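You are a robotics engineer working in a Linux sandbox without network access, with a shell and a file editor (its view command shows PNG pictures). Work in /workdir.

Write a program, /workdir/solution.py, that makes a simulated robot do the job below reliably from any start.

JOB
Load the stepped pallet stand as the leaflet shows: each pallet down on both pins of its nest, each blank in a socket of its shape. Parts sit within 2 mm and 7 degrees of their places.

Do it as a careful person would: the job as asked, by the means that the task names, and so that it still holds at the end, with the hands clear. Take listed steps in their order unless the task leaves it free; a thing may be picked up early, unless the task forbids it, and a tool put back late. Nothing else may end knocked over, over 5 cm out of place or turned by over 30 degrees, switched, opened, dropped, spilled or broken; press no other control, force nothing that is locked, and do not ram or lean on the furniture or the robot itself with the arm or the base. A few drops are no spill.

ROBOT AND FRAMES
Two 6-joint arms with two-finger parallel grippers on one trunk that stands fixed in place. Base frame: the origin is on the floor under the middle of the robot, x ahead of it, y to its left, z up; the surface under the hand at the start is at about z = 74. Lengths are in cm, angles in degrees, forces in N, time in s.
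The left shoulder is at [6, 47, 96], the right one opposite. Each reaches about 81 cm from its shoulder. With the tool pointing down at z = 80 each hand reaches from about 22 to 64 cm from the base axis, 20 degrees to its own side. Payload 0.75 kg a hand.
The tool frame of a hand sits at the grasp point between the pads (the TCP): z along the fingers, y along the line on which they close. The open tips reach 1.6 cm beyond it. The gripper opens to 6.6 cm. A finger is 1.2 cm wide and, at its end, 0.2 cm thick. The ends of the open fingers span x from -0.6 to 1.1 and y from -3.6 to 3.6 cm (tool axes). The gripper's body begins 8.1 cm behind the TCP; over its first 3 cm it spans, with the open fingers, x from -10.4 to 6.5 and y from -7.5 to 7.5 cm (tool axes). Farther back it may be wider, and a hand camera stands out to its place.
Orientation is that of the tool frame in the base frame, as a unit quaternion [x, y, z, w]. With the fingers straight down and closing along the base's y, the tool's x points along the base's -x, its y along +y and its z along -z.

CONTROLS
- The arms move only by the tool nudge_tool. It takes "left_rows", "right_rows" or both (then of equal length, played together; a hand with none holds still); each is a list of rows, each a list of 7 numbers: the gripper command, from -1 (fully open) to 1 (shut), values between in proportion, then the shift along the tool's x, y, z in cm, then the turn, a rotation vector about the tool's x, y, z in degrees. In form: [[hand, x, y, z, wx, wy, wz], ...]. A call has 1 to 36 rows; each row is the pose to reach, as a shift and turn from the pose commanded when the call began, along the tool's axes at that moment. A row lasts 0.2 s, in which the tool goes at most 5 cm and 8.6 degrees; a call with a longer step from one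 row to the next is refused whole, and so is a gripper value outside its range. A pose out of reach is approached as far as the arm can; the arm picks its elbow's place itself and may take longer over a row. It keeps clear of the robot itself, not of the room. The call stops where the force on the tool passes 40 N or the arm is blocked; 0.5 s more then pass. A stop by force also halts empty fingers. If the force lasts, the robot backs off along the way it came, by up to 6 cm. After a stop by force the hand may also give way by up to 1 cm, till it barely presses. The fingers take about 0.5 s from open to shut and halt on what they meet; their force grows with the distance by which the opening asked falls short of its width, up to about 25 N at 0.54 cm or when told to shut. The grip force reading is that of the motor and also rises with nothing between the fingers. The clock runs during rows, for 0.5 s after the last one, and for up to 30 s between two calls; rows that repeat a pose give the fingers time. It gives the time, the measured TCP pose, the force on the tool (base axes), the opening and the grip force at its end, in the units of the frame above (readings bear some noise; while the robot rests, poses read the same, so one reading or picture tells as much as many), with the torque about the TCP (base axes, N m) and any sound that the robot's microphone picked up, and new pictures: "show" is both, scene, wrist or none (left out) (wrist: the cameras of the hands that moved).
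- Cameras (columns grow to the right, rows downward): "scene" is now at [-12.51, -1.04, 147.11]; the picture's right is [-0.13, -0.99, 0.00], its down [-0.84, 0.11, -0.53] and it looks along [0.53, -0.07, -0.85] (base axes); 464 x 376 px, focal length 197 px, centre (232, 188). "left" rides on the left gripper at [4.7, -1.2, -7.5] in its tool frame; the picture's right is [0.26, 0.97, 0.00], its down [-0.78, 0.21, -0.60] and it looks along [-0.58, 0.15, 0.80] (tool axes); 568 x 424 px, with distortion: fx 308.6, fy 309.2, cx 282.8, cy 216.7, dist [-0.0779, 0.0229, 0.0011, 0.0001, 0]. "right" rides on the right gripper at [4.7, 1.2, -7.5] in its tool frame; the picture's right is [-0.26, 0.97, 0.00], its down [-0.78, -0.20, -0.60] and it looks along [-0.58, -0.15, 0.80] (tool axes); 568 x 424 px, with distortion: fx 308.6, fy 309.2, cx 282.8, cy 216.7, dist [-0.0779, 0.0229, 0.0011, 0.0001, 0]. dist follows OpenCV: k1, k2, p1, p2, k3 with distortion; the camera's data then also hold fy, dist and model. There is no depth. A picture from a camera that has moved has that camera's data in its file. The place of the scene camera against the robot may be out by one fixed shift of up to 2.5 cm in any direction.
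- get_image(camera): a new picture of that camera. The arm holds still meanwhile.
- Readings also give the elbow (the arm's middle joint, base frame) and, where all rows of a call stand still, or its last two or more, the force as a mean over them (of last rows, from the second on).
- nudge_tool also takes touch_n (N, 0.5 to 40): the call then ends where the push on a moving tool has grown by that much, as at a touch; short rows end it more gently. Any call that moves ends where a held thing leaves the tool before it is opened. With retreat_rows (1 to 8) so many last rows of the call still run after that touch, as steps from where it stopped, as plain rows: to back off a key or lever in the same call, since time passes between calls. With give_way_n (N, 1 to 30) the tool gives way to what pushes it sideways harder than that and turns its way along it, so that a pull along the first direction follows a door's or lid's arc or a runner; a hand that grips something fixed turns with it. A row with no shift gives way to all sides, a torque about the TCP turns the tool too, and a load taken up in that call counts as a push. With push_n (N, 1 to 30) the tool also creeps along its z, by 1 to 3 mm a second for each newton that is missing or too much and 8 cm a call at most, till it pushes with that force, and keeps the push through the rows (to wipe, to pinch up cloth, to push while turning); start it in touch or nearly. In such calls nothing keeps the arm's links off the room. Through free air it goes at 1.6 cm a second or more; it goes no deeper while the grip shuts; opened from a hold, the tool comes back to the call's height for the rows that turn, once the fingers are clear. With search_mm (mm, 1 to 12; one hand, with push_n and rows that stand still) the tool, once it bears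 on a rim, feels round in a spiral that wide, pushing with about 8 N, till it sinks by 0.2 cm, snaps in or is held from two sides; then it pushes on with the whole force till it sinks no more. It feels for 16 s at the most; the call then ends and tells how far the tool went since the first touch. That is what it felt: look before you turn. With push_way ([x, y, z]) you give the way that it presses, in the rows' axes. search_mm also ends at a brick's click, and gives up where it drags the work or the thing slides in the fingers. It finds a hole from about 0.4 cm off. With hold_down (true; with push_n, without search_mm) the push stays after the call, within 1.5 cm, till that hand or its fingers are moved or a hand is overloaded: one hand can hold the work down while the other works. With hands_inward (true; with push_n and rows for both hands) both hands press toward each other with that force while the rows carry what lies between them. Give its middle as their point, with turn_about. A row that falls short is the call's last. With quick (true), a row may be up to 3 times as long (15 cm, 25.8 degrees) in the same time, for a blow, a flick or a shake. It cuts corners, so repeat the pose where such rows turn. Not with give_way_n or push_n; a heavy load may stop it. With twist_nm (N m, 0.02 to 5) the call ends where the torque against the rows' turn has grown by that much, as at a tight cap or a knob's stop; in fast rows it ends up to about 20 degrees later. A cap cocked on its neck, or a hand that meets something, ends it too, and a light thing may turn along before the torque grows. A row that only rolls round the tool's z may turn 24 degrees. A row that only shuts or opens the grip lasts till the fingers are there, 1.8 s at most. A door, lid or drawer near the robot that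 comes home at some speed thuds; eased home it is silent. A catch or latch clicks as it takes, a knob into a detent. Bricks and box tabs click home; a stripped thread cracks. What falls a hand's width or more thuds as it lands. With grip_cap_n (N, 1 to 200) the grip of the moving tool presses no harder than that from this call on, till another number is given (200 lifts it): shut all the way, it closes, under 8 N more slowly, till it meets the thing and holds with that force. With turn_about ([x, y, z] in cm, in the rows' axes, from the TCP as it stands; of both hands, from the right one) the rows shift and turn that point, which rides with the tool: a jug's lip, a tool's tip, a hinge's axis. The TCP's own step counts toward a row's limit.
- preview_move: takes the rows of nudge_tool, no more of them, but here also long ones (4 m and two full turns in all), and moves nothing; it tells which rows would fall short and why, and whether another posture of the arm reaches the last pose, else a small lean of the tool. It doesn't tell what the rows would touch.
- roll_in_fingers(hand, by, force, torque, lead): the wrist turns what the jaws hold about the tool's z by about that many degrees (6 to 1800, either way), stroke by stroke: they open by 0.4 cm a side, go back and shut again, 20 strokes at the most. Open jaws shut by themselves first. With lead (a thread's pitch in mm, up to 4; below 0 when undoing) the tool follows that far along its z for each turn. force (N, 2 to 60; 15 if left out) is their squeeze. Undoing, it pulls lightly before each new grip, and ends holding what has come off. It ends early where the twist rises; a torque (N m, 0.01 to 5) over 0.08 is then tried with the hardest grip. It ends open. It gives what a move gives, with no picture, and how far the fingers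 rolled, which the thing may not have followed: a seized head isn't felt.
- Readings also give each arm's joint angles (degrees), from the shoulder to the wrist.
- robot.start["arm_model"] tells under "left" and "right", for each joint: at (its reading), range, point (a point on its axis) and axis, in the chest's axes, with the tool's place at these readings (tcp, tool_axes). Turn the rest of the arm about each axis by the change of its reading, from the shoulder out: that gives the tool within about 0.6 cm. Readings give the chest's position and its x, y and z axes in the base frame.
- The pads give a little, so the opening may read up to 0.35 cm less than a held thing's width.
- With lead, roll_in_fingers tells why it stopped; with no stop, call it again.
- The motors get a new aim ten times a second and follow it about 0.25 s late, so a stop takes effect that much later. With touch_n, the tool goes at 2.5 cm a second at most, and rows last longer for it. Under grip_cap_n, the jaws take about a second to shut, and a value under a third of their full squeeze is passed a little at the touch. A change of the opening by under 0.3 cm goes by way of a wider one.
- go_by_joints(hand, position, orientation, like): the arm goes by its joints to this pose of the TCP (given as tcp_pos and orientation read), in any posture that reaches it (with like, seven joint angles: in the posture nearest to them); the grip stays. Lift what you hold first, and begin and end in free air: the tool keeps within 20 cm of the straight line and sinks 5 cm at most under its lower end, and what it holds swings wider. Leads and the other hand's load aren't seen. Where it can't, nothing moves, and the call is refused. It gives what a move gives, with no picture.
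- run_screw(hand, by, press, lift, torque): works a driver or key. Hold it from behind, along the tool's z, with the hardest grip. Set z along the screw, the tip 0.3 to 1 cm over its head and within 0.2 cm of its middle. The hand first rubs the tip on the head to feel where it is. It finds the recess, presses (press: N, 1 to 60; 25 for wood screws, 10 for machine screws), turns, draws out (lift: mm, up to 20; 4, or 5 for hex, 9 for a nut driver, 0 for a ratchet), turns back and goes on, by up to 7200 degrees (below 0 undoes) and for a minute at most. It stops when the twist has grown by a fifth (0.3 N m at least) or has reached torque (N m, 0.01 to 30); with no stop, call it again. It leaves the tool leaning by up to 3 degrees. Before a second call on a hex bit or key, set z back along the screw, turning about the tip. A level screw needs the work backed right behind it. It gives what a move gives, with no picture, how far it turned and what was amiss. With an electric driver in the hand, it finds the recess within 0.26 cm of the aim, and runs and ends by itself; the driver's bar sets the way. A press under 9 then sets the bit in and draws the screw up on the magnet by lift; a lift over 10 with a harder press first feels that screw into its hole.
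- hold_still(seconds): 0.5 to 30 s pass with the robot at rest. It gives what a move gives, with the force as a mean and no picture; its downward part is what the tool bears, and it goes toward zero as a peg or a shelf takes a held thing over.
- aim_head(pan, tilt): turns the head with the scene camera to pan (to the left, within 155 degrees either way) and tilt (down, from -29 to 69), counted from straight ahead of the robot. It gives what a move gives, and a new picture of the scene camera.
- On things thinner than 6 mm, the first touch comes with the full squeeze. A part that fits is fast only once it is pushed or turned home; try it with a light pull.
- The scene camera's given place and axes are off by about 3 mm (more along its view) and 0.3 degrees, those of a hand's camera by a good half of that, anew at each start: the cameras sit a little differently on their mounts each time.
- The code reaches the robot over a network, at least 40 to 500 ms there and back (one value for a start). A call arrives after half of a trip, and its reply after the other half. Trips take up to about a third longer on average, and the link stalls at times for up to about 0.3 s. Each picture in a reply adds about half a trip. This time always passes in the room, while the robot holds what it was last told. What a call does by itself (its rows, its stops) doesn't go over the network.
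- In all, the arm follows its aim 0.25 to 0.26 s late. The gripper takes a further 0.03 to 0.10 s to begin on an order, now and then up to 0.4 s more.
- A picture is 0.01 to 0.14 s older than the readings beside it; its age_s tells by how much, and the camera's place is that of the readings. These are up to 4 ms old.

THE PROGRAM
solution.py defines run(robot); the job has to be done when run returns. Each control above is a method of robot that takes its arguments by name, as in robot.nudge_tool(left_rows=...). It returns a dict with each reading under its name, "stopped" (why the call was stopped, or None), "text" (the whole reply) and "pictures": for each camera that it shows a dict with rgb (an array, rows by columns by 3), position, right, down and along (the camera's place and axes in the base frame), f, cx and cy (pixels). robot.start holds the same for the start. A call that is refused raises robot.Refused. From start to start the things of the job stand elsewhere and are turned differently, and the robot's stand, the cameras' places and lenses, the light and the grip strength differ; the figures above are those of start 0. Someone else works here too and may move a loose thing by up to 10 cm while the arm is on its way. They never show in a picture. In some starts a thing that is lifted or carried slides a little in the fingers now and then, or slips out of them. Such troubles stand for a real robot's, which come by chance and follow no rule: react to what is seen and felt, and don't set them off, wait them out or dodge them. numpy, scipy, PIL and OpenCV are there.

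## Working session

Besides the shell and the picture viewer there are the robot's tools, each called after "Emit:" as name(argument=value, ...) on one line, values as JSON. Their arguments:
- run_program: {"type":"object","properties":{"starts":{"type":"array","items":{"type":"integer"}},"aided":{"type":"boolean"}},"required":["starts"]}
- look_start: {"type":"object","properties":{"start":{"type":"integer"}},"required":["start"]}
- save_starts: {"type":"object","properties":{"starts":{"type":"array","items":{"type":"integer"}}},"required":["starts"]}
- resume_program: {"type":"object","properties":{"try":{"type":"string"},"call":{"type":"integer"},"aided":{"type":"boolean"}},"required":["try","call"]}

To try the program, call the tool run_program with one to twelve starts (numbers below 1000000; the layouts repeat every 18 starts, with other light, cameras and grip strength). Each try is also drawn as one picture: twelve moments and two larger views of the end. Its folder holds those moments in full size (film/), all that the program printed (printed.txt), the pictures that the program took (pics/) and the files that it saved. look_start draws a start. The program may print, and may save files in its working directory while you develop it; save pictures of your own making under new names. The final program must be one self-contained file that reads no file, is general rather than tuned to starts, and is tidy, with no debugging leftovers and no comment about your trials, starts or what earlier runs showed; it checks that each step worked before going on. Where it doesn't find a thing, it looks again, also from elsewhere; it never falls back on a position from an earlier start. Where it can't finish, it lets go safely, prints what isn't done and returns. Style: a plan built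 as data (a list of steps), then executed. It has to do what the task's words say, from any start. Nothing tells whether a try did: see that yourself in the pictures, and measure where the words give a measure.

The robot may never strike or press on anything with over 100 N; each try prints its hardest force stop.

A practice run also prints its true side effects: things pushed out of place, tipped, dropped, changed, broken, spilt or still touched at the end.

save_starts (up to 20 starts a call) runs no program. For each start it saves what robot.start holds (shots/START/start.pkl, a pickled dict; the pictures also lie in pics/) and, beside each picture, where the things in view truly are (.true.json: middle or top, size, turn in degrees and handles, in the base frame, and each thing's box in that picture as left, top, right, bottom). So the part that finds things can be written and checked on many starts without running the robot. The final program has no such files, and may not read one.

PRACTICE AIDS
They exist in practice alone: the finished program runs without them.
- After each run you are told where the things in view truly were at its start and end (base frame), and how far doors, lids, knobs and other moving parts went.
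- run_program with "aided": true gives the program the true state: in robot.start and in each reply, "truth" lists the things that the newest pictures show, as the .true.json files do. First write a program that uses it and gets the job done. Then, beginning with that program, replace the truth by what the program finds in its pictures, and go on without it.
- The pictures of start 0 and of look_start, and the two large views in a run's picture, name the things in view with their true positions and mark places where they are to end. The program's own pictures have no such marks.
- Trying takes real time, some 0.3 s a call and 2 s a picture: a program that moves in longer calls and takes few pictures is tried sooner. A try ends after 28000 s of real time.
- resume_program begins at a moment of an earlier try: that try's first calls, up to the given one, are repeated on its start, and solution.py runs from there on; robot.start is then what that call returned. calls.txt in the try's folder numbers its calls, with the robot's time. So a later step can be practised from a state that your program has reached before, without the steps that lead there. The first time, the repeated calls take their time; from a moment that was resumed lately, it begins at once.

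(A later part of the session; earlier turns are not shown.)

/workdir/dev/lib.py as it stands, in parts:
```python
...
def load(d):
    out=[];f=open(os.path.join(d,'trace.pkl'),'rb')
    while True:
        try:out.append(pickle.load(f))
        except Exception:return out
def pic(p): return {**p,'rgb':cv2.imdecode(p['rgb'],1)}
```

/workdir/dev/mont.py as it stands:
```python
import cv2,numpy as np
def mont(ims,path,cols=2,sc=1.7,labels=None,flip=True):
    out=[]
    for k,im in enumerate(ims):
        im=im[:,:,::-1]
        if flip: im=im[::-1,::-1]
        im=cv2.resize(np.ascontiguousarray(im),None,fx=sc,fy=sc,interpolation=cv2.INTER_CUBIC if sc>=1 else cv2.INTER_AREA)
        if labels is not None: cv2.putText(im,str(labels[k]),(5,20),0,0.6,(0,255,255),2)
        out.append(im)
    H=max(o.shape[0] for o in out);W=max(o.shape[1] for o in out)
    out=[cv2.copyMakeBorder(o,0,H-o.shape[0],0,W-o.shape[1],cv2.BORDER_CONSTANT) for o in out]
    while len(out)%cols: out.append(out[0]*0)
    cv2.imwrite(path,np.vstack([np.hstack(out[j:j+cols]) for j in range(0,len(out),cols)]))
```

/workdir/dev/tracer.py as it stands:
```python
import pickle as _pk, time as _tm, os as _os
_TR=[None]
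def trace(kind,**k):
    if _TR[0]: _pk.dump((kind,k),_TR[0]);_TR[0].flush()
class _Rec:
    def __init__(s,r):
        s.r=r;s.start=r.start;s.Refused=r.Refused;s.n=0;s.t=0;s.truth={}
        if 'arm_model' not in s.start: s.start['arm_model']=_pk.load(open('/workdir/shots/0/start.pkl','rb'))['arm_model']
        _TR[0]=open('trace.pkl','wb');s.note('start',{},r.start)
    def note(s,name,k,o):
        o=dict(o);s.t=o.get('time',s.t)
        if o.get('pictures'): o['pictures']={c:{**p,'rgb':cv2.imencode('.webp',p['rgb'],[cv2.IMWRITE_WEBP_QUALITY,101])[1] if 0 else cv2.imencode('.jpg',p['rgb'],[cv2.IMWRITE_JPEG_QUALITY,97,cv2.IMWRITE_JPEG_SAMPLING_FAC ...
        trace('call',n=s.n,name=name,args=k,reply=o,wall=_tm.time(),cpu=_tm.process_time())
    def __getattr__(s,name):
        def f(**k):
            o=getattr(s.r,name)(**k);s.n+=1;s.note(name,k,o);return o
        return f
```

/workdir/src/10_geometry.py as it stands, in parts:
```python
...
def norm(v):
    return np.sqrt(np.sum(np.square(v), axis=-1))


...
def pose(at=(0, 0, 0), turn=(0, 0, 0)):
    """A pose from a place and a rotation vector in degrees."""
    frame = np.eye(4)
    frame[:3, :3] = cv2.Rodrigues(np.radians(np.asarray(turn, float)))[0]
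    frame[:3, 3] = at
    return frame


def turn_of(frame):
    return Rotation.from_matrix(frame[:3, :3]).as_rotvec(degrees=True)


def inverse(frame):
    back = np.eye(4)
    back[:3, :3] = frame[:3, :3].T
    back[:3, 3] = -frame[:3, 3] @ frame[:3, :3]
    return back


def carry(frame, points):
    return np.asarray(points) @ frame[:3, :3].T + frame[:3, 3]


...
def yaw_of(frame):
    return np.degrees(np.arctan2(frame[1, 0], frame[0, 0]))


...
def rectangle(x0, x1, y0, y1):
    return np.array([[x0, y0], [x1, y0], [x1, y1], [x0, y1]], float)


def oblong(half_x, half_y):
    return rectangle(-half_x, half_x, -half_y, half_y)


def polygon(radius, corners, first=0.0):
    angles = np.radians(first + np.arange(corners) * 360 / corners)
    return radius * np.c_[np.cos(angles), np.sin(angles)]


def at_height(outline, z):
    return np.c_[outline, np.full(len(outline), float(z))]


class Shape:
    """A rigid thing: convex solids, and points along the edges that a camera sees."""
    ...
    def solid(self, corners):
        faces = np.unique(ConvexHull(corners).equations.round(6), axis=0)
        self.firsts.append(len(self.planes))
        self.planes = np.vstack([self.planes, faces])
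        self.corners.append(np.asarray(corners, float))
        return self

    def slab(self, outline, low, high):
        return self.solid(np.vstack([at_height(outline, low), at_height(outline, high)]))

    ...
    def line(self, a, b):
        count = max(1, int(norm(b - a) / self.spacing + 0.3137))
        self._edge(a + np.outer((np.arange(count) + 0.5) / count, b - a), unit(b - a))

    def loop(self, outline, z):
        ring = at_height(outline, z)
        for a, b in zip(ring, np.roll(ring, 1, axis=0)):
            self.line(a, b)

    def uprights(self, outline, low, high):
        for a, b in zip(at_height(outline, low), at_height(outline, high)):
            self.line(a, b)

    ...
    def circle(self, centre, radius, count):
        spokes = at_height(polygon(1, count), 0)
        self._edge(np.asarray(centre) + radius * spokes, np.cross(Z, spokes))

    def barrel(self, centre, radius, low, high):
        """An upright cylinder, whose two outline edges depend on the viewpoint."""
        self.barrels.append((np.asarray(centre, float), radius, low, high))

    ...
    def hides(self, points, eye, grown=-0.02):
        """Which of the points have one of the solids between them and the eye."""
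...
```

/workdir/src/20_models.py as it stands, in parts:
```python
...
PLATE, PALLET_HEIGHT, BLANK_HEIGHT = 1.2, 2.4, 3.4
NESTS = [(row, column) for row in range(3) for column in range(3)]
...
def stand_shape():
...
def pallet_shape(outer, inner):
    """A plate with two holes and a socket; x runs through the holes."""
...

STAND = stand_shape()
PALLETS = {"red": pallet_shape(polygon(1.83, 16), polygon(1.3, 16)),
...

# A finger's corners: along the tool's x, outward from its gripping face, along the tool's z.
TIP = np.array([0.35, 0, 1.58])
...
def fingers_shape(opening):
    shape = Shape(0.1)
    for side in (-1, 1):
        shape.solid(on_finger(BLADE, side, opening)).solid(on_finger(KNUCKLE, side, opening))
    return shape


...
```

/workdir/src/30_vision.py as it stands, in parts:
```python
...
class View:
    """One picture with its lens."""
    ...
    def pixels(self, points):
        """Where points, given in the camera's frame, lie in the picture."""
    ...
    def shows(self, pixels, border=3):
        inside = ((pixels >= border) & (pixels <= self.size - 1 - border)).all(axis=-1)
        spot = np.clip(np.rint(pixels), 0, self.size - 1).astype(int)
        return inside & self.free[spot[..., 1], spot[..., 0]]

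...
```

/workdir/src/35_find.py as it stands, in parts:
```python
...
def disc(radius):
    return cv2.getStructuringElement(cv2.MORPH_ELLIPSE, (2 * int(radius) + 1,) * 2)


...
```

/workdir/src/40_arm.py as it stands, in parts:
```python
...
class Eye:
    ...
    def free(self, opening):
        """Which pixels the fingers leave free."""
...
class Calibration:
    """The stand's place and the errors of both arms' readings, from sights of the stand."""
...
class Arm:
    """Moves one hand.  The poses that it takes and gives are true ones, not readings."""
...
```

```bash
cd /workdir; cat > dev/coll.py <<'E'
from lib import *
DB={}
for s in range(18):
    d=(glob.glob(f'runs/00[78]_start{s}'))[0];T=load(d)
    calls={k['n']:k for t,k in T if t=='call'};tr={}
    for c in calls.values():
        x=c['reply'].get('truth') or []
        if isinstance(x,dict): x=x.get('things',[])
        for th in x: tr[(th['name'],round(th['centre'][0]/2),round(th['centre'][1]/2))]=th
    looks=[dict(k,pic=calls[k['n']]['reply']['pictures'][k['side']]) for t,k in T if t=='look']
    e=T[-1][1];DB[s]=dict(truth=list(tr.values()),looks=looks,values=e['values'],board=e['board'],moves=[k for t,k in T if t=='move'])
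    o=open(d+'/out.txt').read().split('\n')
    print(s,len(tr),e['values'][:4],'L',e['values'][4:10].round(1),'R',e['values'][16:22].round(1),[l for l in o if l.startswith('[')],''.join(l['tag'][0].upper() if l['fit'] else l['tag'][0] for l in looks),[(t['name'][:7],t['tilt']) for t in tr.values() if t['tilt']>3],round(list(calls.values())[-1]['wall']-calls[0]['wall']))
pickle.dump(DB,open('dev/db.pkl','wb'))
E
python3 dev/coll.py; grep -h HALT runs/00[78]*/printed.txt
```

```text
0 17 [ 43.12 -34.65  74.04   0.64] L [ 1.  -0.4  0.3 -1.2  0.7  3.6] R [-0.   0.2 -0.5  1.6 -1.4 -1.5] ['[ 32.4  20.5  -1.4  32.1 -22.   -0.   46.4  21.3  25.1] brggbrrgb'] SsCClssSsSSsSCCCsss [] 113
1 17 [ 36.73 -40.29  73.91  -0.16] L [-0.1  0.3 -0.3 -0.7  1.1 -1.9] R [ 0.3 -0.2  0.6 -1.6  1.3 -2.1] ['[ 27.7  12.2  -0.4  31.7 -30.1  -0.5  41.4  13.4  26.3] brggbrrgb'] SsCClssssSsCcCCss [] 102
2 17 [ 37.66 -15.26  74.02  -0.29] L [ 0.5 -0.1  0.  -2.2 -1.1 -0.9] R [-0.4 -0.  -0.2 -0.   0.8 -3.4] [] SsCClllssSsSssCCCsSss [] 120
3 16 [ 36.89 -31.02  73.78  -0.76] L [ 0.4  0.6 -1.1 -4.3 -0.3 -2.1] R [ 1.7  0.   0.7 -7.4  1.4 -2.5] ['[ 27.5  16.8  -1.   27.  -25.7  -0.3  41.9  17.1  25.3] brggbrrgb'] SsCClssSsssssCCCsss [] 127
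4 17 [ 37.32 -30.43  74.    -0.27] L [-0.5  0.3 -0.5 -0.4 -0.9  0.9] R [ 1.4  0.4 -0.4 -5.   0.8  3.6] ['[ 22.8  22.   -0.9  28.3 -20.1  -0.6  37.6  24.1  25.1] brggbrrgb'] SsCClsssSsssCCCsss [] 119
5 17 [ 43.13 -34.79  74.     0.35] L [ 0.7 -0.8  0.4 -1.7 -1.  -1.4] R [ 0.1  0.1 -0.1  0.5 -1.7  0.7] ['[ 27.6  22.1  -0.8  26.  -20.4  -0.   41.7  22.   25.7] brggbrrgb'] SsCClSsSsSSssCcCCss [] 109
6 17 [ 37.28 -30.33  74.1   -0.61] L [-1.6 -0.6  0.5  1.9 -3.3  2.4] R [-0.3  0.3 -0.8 -0.5  1.9  0.1] ['[ 33.7  17.6  -1.   26.8 -24.3  -0.7  48.8  15.3  24.8] brggbrrgb'] SsCClsssSssssCCCsss [('hexagon', 90)] 118
7 17 [ 38.41 -24.73  74.21   0.62] L [ 0.6 -0.3 -0.2 -0.3 -0.5  2.7] R [ 1.4  0.3 -1.  -2.3 -2.3  0.7] ['[ 28.5  19.   -1.4  28.8 -23.5  -0.8  43.6  19.4  24.5] brggbrrgb'] SsCClsSssSsSCCCsss [] 96
8 23 [ 42.69 -35.41  73.93  -0.37] L [ 0.9 -0.3  0.5 -3.4 -1.6  0.5] R [-0.2 -0.2  0.4 -1.1 -0.7 -1.3] ['[ 28.   12.   -0.1  24.9 -30.4   0.1  42.4  11.1  26.1] brggbrrgb'] SsCClsssssSssCCCss [] 113
9 17 [ 38.16 -14.33  74.03   0.9 ] L [ 1.2 -0.3  0.4 -0.3  1.2  1.6] R [ 0.2  0.2 -0.6  2.1 -2.5 -0.5] ['[ 21.5  22.3   1.4  21.  -20.1  -0.5  37.   21.   27.1] brggbrrgb'] ssFCClssSsssCCCSsss [] 98
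10 23 [ 37.81 -29.78  73.98   0.2 ] L [-0.2  0.1 -0.1  1.2  0.3  2.2] R [ 1.9  0.3 -0.2 -3.8 -1.4 -2.6] ['[ 26.7  18.7   0.1  27.9 -23.7  -0.3  41.5  18.9  26.2] brggbrrgb'] SsCClsssssssCCCssS [('hexagon', 90)] 123
11 21 [ 47.42 -30.06  73.92   0.12] L [ 1.4 -0.3  0.4 -3.6  0.8  0.9] R [ 0.4 -0.1  0.1 -0.9 -0.2 -1.5] ['[ 31.8  25.   -1.2  32.1 -17.5   0.1  47.2  25.9  24.5] brggbrrgb'] SsCClsSsssSssCCCsss [] 129
12 16 [ 37.52 -30.27  73.94  -0.02] L [ 0.5  0.5 -0.8 -2.1  0.5 -1.2] R [ 0.9  0.2 -0.1 -2.9 -0.1  3.9] ['[ 30.5  12.6  -0.8  27.7 -29.8  -0.2  44.8  12.1  25.6] brggbrrgb'] SsCClsssssssSCCCsss [] 140
13 17 [ 37.7  -29.94  74.12  -0.27] L [-1.1 -0.4  0.3  1.7 -1.9  0.9] R [-1.3 -0.1 -0.3  3.2 -0.  -1.1] ['[ 27.3  19.   -0.8  28.9 -23.5  -0.8  42.5  19.6  25.1] brggbrrgb'] SsCClsssssSsCCCsss [] 134
14 22 [ 47.57 -15.2   73.98  -0.17] L [-0.1 -0.  -0.1 -0.5 -0.7  3.2] R [-0.3  0.   0.   0.1  0.4  1.1] ['[ 25.4  20.2  -0.2  30.8 -22.    0.   39.7  22.1  26.2] brggbrrgb'] SsCClsSsssssSCCCssss [('round b', 55)] 133
15 16 [ 42.86 -15.46  73.95  -0.36] L [ 0.2  0.2 -0.4 -1.7 -1.7  0.9] R [-0.3  0.   0.1 -0.9 -0.4  0.9] ['[ 29.2  16.9   1.   28.8 -25.5  -1.6  43.1  15.1  27.6] brggbrrgb'] SsCClssSsssssCCCsSss [] 140
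16 17 [ 37.22 -29.82  74.14  -0.25] L [-1.2  0.9 -0.6  4.1  0.9 -0.7] R [-0.3  0.2 -0.7  1.1  1.8  1.6] ['[ 27.9  11.7  -0.1  31.4 -30.6  -0.2  42.7  12.8  26. ] brggbrrgb'] SsCClsssSsssSCCCsss [] 146
17 16 [ 47.45 -30.16  74.06  -0.27] L [-0.4  0.1 -0.   0.3 -0.9 -1.4] R [-0.5 -0.1  0.1  0.9  0.1  1. ] ['[ 23.4  13.8  -0.3  27.6 -28.5  -0.1  38.3  15.5  25.7] brggbrrgb'] SsCClsSssSsssCCcCsss [] 134
```

```bash
cd /workdir; cat > dev/t.py <<'E'
from lib import *
DB=pickle.load(open('dev/db.pkl','rb'))
for s,d in DB.items():
    u=[]
    for t in d['truth']:
        if not any(norm(np.subtract(t['centre'],o['centre']))<1 for o in u): u.append(t)
    d['truth']=u
pickle.dump(DB,open('dev/db.pkl','wb'))
print([len(d['truth']) for d in DB.values()], {t['name'] for d in DB.values() for t in d['truth']})
out={'small':[],'hexag':[]}
for s,d in DB.items():
    for l in d['looks'][2:]:
        if l['side']=='left': continue
        v=View(pic(l['pic']));c=inverse(l['camera']);F=fingers_shape(6.6)
        for t in d['truth']:
            k=t['name'][:5]
            if k not in out: continue
            p=carry(c,t['centre']);px=v.pixels(p);r=int(3.3*310/max(p[2],1))
            if p[2]>5 and norm(p)<48 and v.shows(px,r) and not F.hides(carry(l['mount'],[p]),l['mount'][:3,3],.3)[0]:
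                x,y=px.astype(int);out[k].append(cv2.resize(v.rgb[y-r:y+r,x-r:x+r],(96,96),interpolation=cv2.INTER_CUBIC))
print({k:len(v) for k,v in out.items()})
mont(out['small'][:80]+out['hexag'][::2][:80],'pics/m.png',20,1)
E
python3 dev/t.py
```

```text
[17, 17, 17, 16, 17, 17, 17, 17, 23, 17, 23, 21, 16, 17, 22, 16, 17, 16] {'grey blank tray', 'red pallet', 'round brass blank', 'two-way radio', 'leaflet', 'blue pallet', 'hexagon steel blank', 'knurled nut', 'peg board', 'clipboard', 'strap clamp', 'green pallet', 'small aluminium block'}
{'small': 90, 'hexag': 125}
```

View /workdir/pics/m.png

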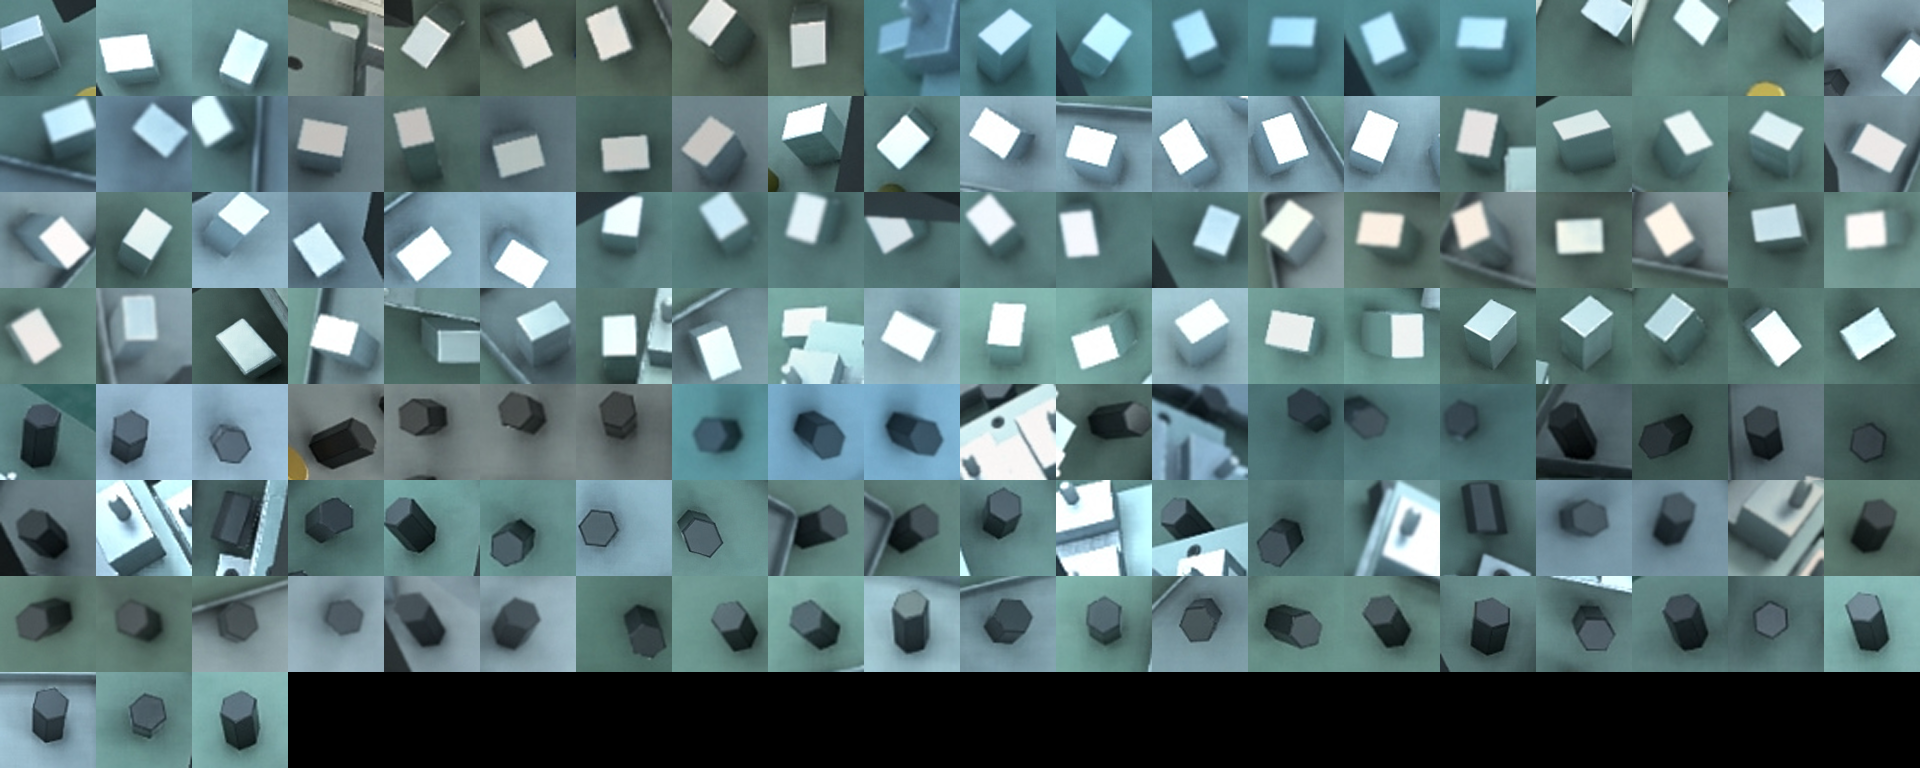

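```bash
cd /workdir; cat > dev/t.py <<'E'
from lib import *
DB=pickle.load(open('dev/db.pkl','rb'))
def hs(c): 
    h=cv2.cvtColor(np.float32(c).reshape(-1,1,3),cv2.COLOR_RGB2HSV).reshape(-1,3);return h
for s,d in DB.items():
  for side in('right','left'):
    if side=='left' and s>5: continue
    L=[l for l in d['looks'] if l['side']==side];v=View(pic(L[0]['pic']))
    st=pickle.load(open(f'shots/{s}/start.pkl','rb'))
    class Rb: start=st
    a=Arm(Rb,side,Calibration(74));fr=a.eye.free(6.6);m=cv2.erode((~fr).astype(np.uint8),disc(10))>0
    G=np.array([np.median(View(pic(l['pic'])).rgb[m]/View(pic(l['pic'])).rgb[m].mean(1,keepdims=True).clip(1),axis=0) for l in L]);g=G[0]
    cols={}
    for l in L[2:]:
        v=View(pic(l['pic']));v.free=fr;c=inverse(l['camera'])
        for t in d['truth']:
            p=carry(c,t['centre']);px=v.pixels(p)
            if p[2]>5 and norm(p)<48 and v.shows(px,10) and t['name'][:5] in('red p','green','blue ','round'):
                x,y=px.astype(int);cols.setdefault(t['name'][:2],[]).append(v.rgb[y-2:y+3,x-2:x+3].mean((0,1))/g)
        cols.setdefault('be',[]).append(np.median(v.rgb[fr],axis=0)/g)
    print(s,side[0],g,G.std(0).max().round(3),' '.join('%s %3d %.2f'%(k,*hs(np.median(cols[k],axis=0))[0,:2]) for k in sorted(cols)))
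E
python3 dev/t.py
```

```text
0 r [0.81 1.04 1.15] 0.01 be  84 0.04 bl 221 0.73 gr 138 0.61 re   1 0.77 ro  36 0.64
0 l [0.84 1.05 1.1 ] 0.011 be 140 0.13 bl 221 0.70 gr 139 0.64 re   1 0.75 ro  48 0.59
1 r [0.95 1.03 1.02] 0.009 be 136 0.12 bl 221 0.75 gr 140 0.72 re   2 0.78 ro  39 0.64
1 l [0.85 1.06 1.07] 0.013 be 137 0.08 bl 222 0.68 gr 138 0.62
2 r [0.66 1.07 1.28] 0.02 be  59 0.11 bl 217 0.57 gr 134 0.58 re   2 0.78 ro  21 0.43
2 l [0.87 1.06 1.07] 0.009 be 125 0.06 bl 220 0.69 gr 138 0.62 re   1 0.75 ro   7 0.03
3 r [0.86 1.04 1.1 ] 0.012 be 137 0.10 bl 221 0.74 gr 140 0.69 re   1 0.75 ro 131 0.11
3 l [0.87 1.04 1.09] 0.01 be 133 0.11 bl 219 0.67 gr 138 0.66 re   1 0.82 ro 105 0.13
4 r [0.74 1.05 1.22] 0.013 be  74 0.11 bl 220 0.70 gr 138 0.75 re   1 0.81 ro  29 0.15
4 l [0.8  1.05 1.15] 0.007 be 109 0.07 bl 221 0.69 gr 134 0.63 re   2 0.75 ro  47 0.68
5 r [0.83 1.06 1.11] 0.016 be 123 0.08 bl 220 0.74 gr 141 0.74 re   0 0.78 ro  47 0.65
5 l [0.84 1.05 1.11] 0.02 be 118 0.04 bl 219 0.64 gr 140 0.64 re   1 0.73
6 r [0.82 1.05 1.13] 0.011 be 103 0.08 bl 220 0.77 gr 139 0.67 re   2 0.80 ro  43 0.66
7 r [0.79 1.06 1.15] 0.011 be 104 0.09 bl 218 0.78 gr 137 0.64 re   2 0.78 ro  38 0.34
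8 r [0.82 1.05 1.13] 0.009 be  97 0.10 bl 221 0.66 gr 137 0.66 re   2 0.77 ro  34 0.66
9 r [0.81 1.05 1.14] 0.008 be 113 0.08 bl 217 0.60 gr 138 0.59 re   1 0.76 ro  40 0.36
10 r [0.79 1.05 1.16] 0.008 be  98 0.10 bl 220 0.68 gr 138 0.66 re   2 0.78 ro  70 0.17
11 r [0.88 1.06 1.06] 0.009 be 120 0.07 bl 221 0.71 gr 137 0.63 re   1 0.76 ro  39 0.61
12 r [0.87 1.04 1.08] 0.007 be 117 0.07 bl 221 0.78 gr 141 0.76 re   1 0.76 ro  37 0.60
13 r [0.83 1.06 1.1 ] 0.007 be 133 0.09 bl 220 0.74 gr 139 0.70 re   2 0.79 ro  39 0.40
14 r [0.81 1.06 1.13] 0.01 be  89 0.07 bl 220 0.69 gr 137 0.57 re   2 0.76 ro  35 0.63
15 r [0.83 1.06 1.1 ] 0.009 be 106 0.08 bl 220 0.72 gr 137 0.66 re   2 0.74 ro  38 0.65
16 r [0.82 1.04 1.13] 0.009 be  95 0.08 bl 221 0.71 gr 136 0.61 re   1 0.76 ro  35 0.65
17 r [0.81 1.05 1.13] 0.011 be  90 0.08 bl 221 0.66 gr 132 0.50 re   2 0.75 ro  36 0.59
```

```bash
cd /workdir; python3 - <<'E'
s=open('src/20_models.py').read()
a=s.index('STAND = stand_shape()');b=s.index("# A finger's corners")
s=s[:a]+'''def blank_shape(outline):
    """A prism with bevelled ends; its origin is its middle."""
    shape, end = Shape(0.12), BLANK_HEIGHT / 2 - 0.05
    rim = outline * (1 - 0.04 / norm(outline))[:, None]
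    shape.slab(rim, -end, end)
    if len(outline) > 6:
        for z in (-end, end):
            shape.circle((0, 0, z), norm(rim[0]), 60)
        shape.barrel((0, 0), norm(outline[0]), 0.05 - end, end - 0.05)
    else:
        for z in (-end, end):
            shape.loop(rim, z)
        shape.uprights(outline, 0.05 - end, end - 0.05)
    return shape


class Kind:
    """One sort of part.

    holds are the ways to pinch it: the bearing of the closing line, the width, and the lowest
    and highest level of the faces that the fingertips may use.  rests are the tilts at which
    it stays put on the bench.
    """

    def __init__(self, name, shape, turns, holds, rests):
        self.name, self.shape, self.holds = name, shape, holds
        corners = np.vstack(shape.corners)
        self.corners = corners[ConvexHull(corners).vertices]
        self.middle = (corners.min(axis=0) + corners.max(axis=0)) / 2
        self.radius = norm(corners - self.middle).max()
        self.is_blank = norm(self.middle) < 0.1
        self.twins = np.array([pose(turn=360 / turns * k * Z) @ pose(turn=180 * flip * X)
                               for flip in range(1 + self.is_blank) for k in range(turns)])
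        self.rests = [pose(turn=tilt) for tilt in ((0, 0, 0), *rests)]
        self.is_round = turns > 6

    def depth(self, frame):
        """How far its lowest point lies under its origin."""
        return -(self.corners @ frame[2, :3]).min() + (0.05 if self.is_blank else 0.02) * abs(frame[2, 2])

    def nearest_twin(self, frame, like):
        """Of the poses that look the same as frame, the one that is turned most like another."""
        twins = frame @ self.twins
        twin = twins[np.einsum("nij,ij->n", twins[:, :3, :3], like[:3, :3]).argmax()]
        return twin @ pose(turn=turn_of(inverse(twin) @ like) * Z) if self.is_round else twin


STAND = stand_shape()
ON_EDGE = ((0, 90, 0), (90, 0, 0))
BY_PLATE = (90, 4.6, 0, PLATE)
ON_BOSS, OVER_SOCKET = (PLATE, PALLET_HEIGHT), (-0.2, BLANK_HEIGHT / 2)
KINDS = {
    "red": Kind("red pallet", pallet_shape(polygon(1.83, 16), polygon(1.3, 16)), 2,
                [BY_PLATE] + [(bearing, 3.66, *ON_BOSS) for bearing in range(0, 180, 30)], ON_EDGE),
    "green": Kind("green pallet", pallet_shape(polygon(1.94, 6), polygon(1.32, 6)), 2,
                  [BY_PLATE] + [(bearing, 3.36, *ON_BOSS) for bearing in (30, 90, 150)], ON_EDGE),
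    "blue": Kind("blue pallet", pallet_shape(oblong(1.79, 2.07), oblong(1.16, 1.55)), 2,
                 [BY_PLATE, (0, 3.58, *ON_BOSS), (90, 4.14, *ON_BOSS)], ON_EDGE),
    "brass": Kind("round blank", blank_shape(polygon(1.25, 24)), 24, [(90, 2.5, *OVER_SOCKET)], ON_EDGE[1:]),
    "steel": Kind("hexagon blank", blank_shape(polygon(1.27, 6)), 6, [(90, 2.2, *OVER_SOCKET)], ON_EDGE[1:]),
    "aluminium": Kind("aluminium block", blank_shape(oblong(1.1, 1.5)), 2,
                      [(0, 2.2, *OVER_SOCKET), (90, 3.0, *OVER_SOCKET)], ON_EDGE)}
BLANK_FOR = {"red": "brass", "green": "steel", "blue": "aluminium"}

# The leaflet's board stands on the bench with x to its right; on its face, y runs upward.
BOARD_WIDTH, BOARD_HEIGHT = 42.5, 30.2
BOARD_FACE = pose((-BOARD_WIDTH / 2, 0, -0.4), 61 * X)
PLAN_MIDDLE, PLAN_PITCH = np.array([34.8, 4.7]), np.array([2.95, 2.42])


def plan_spot(row, column):
    """Where on the face the leaflet's view from above draws a nest."""
    return np.r_[PLAN_MIDDLE + PLAN_PITCH * (column - 1, row - 1), 0]


def board_shape():
    shape, face = Shape(0.5), rectangle(0, BOARD_WIDTH, 0, BOARD_HEIGHT)
    shape.solid(carry(BOARD_FACE, np.vstack([at_height(face, -0.4), at_height(face, 0)])))
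    for outline in [face] + [oblong(0.66, 1.05) + plan_spot(*nest)[:2] for nest in NESTS]:
        ring = carry(BOARD_FACE, at_height(outline, 0))
        for a, b in zip(ring, np.roll(ring, 1, axis=0)):
            shape.line(a, b)
    return shape


BOARD = board_shape()

'''+s[b:]
open('src/20_models.py','w').write(s)
E
cat > dev/t.py <<'E'
from lib import *
DB=pickle.load(open('dev/db.pkl','rb'))
for s in(8,10,11,14):
    print(s,DB[s]['values'][:4],carry(DB[s]['board'],[[21.25,0,0],[21.25,30.2,0]]).ravel(),yaw_of(DB[s]['board']))
    for t in DB[s]['truth']:
        if t['name'] in('grey blank tray','two-way radio','leaflet','clipboard'): print('  ',{k:v for k,v in t.items() if k!='box'})
ims=[pic(l['pic'])['rgb'] for s in(1,2,4,9,14,16) for l in DB[s]['looks'] if l['tag']=='leaflet']
mont(ims,'pics/m.png',4,.85)
E
python3 dev/t.py
```

```text
8 [ 42.69 -35.41  73.93  -0.37] [ 69.1  -44.37  73.77  83.61 -45.3  100.24] -94.16120762567556
   {'name': 'leaflet', 'centre': [78.4, -44.8, 87.3], 'size': [42.0, 19.3, 26.5], 'yaw': -95.0, 'tilt': 0, 'foot_top_z': [74.0, 100.5]}
   {'name': 'grey blank tray', 'centre': [39.3, -70.5, 74.8], 'size': [23.0, 25.0, 1.6], 'yaw': -106.0, 'tilt': 0, 'foot_top_z': [74.0, 75.6]}
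   {'name': 'clipboard', 'centre': [78.5, 10.0, 74.9], 'size': [22.8, 32.0, 1.8], 'yaw': 6.0, 'tilt': 0, 'foot_top_z': [74.0, 75.8]}
10 [ 37.81 -29.78  73.98   0.2 ] [ 65.64 -34.34  73.91  80.47 -34.66 100.21] -90.24073195815934
   {'name': 'leaflet', 'centre': [73.8, -32.6, 87.3], 'size': [42.0, 19.3, 26.5], 'yaw': -88.0, 'tilt': 0, 'foot_top_z': [74.0, 100.5]}
   {'name': 'grey blank tray', 'centre': [31.0, -60.2, 74.8], 'size': [23.0, 25.0, 1.6], 'yaw': -89.0, 'tilt': 0, 'foot_top_z': [74.0, 75.6]}
   {'name': 'clipboard', 'centre': [73.5, 15.0, 74.9], 'size': [22.8, 32.0, 1.8], 'yaw': 6.0, 'tilt': 0, 'foot_top_z': [74.0, 75.8]}
11 [ 47.42 -30.06  73.92   0.12] [ 79.49 -26.61  73.3   95.03 -25.78  99.18] -89.76878353025347
   {'name': 'leaflet', 'centre': [87.8, -26.0, 87.3], 'size': [42.0, 19.3, 26.5], 'yaw': -87.0, 'tilt': 0, 'foot_top_z': [74.0, 100.5]}
   {'name': 'grey blank tray', 'centre': [46.0, -62.5, 74.8], 'size': [23.0, 25.0, 1.6], 'yaw': -90.0, 'tilt': 0, 'foot_top_z': [74.0, 75.6]}
14 [ 47.57 -15.2   73.98  -0.17] [ 75.51 -15.67  73.86  89.84 -13.67 100.37] -82.49064910464305
   {'name': 'leaflet', 'centre': [85.0, -14.6, 87.3], 'size': [42.0, 19.3, 26.5], 'yaw': -83.0, 'tilt': 0, 'foot_top_z': [74.0, 100.5]}
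   {'name': 'grey blank tray', 'centre': [46.0, -47.5, 74.8], 'size': [23.0, 25.0, 1.6], 'yaw': -90.0, 'tilt': 0, 'foot_top_z': [74.0, 75.6]}
   {'name': 'two-way radio', 'centre': [91.0, -67.0, 83.2], 'size': [5.8, 3.4, 18.5], 'yaw': -105.0, 'tilt': 0, 'foot_top_z': [74.0, 92.5]}
```

View /workdir/pics/m.png

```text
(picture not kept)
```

```bash
cd /workdir; ls -la src dev/db.pkl; grep -n "PALLETS\|BOARD_LEAN" src/*.py | head -20; sed -n 60,75p src/20_models.py
```

```text
-rw-r--r-- 1 agent agent 33336876 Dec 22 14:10 dev/db.pkl

src:
total 68
drwxr-xr-x 2 agent agent  4096 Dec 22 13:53 .
drwxr-xr-x 9 agent agent  4096 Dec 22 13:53 ..
-rw-r--r-- 1 agent agent   523 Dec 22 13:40 00_head.py
-rw-r--r-- 1 agent agent  5642 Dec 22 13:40 10_geometry.py
-rw-r--r-- 1 agent agent  8011 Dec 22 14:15 20_models.py
-rw-r--r-- 1 agent agent  6277 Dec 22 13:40 30_vision.py
-rw-r--r-- 1 agent agent  5303 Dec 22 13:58 35_find.py
-rw-r--r-- 1 agent agent 12335 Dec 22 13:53 40_arm.py
-rw-r--r-- 1 agent agent  6398 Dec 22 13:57 45_room.py
src/35_find.py:78:    inks = cv2.GaussianBlur(np.dstack([masks[colour] for colour in PALLETS]).astype(np.float32), (0, 0), 1)
src/35_find.py:90:        leaning = pose(turn=yaw * Z) @ pose(turn=(90 - BOARD_LEAN) * X)
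src/35_find.py:99:    colours = [list(PALLETS)[k] for k in shares.argmax(axis=1)]
src/35_find.py:101:    if fit.share > 0.55 and shares.max(axis=1).min() > 0.25 and all(colours.count(c) == 3 for c in PALLETS):
        shape.wall(inner, plate, top)
    return shape


def blank_shape(outline):
    """A prism with bevelled ends; its origin is its middle."""
    shape, end = Shape(0.12), BLANK_HEIGHT / 2 - 0.05
    rim = outline * (1 - 0.04 / norm(outline))[:, None]
    shape.slab(rim, -end, end)
    if len(outline) > 6:
        for z in (-end, end):
            shape.circle((0, 0, z), norm(rim[0]), 60)
        shape.barrel((0, 0), norm(outline[0]), 0.05 - end, end - 0.05)
    else:
        for z in (-end, end):
            shape.loop(rim, z)
```

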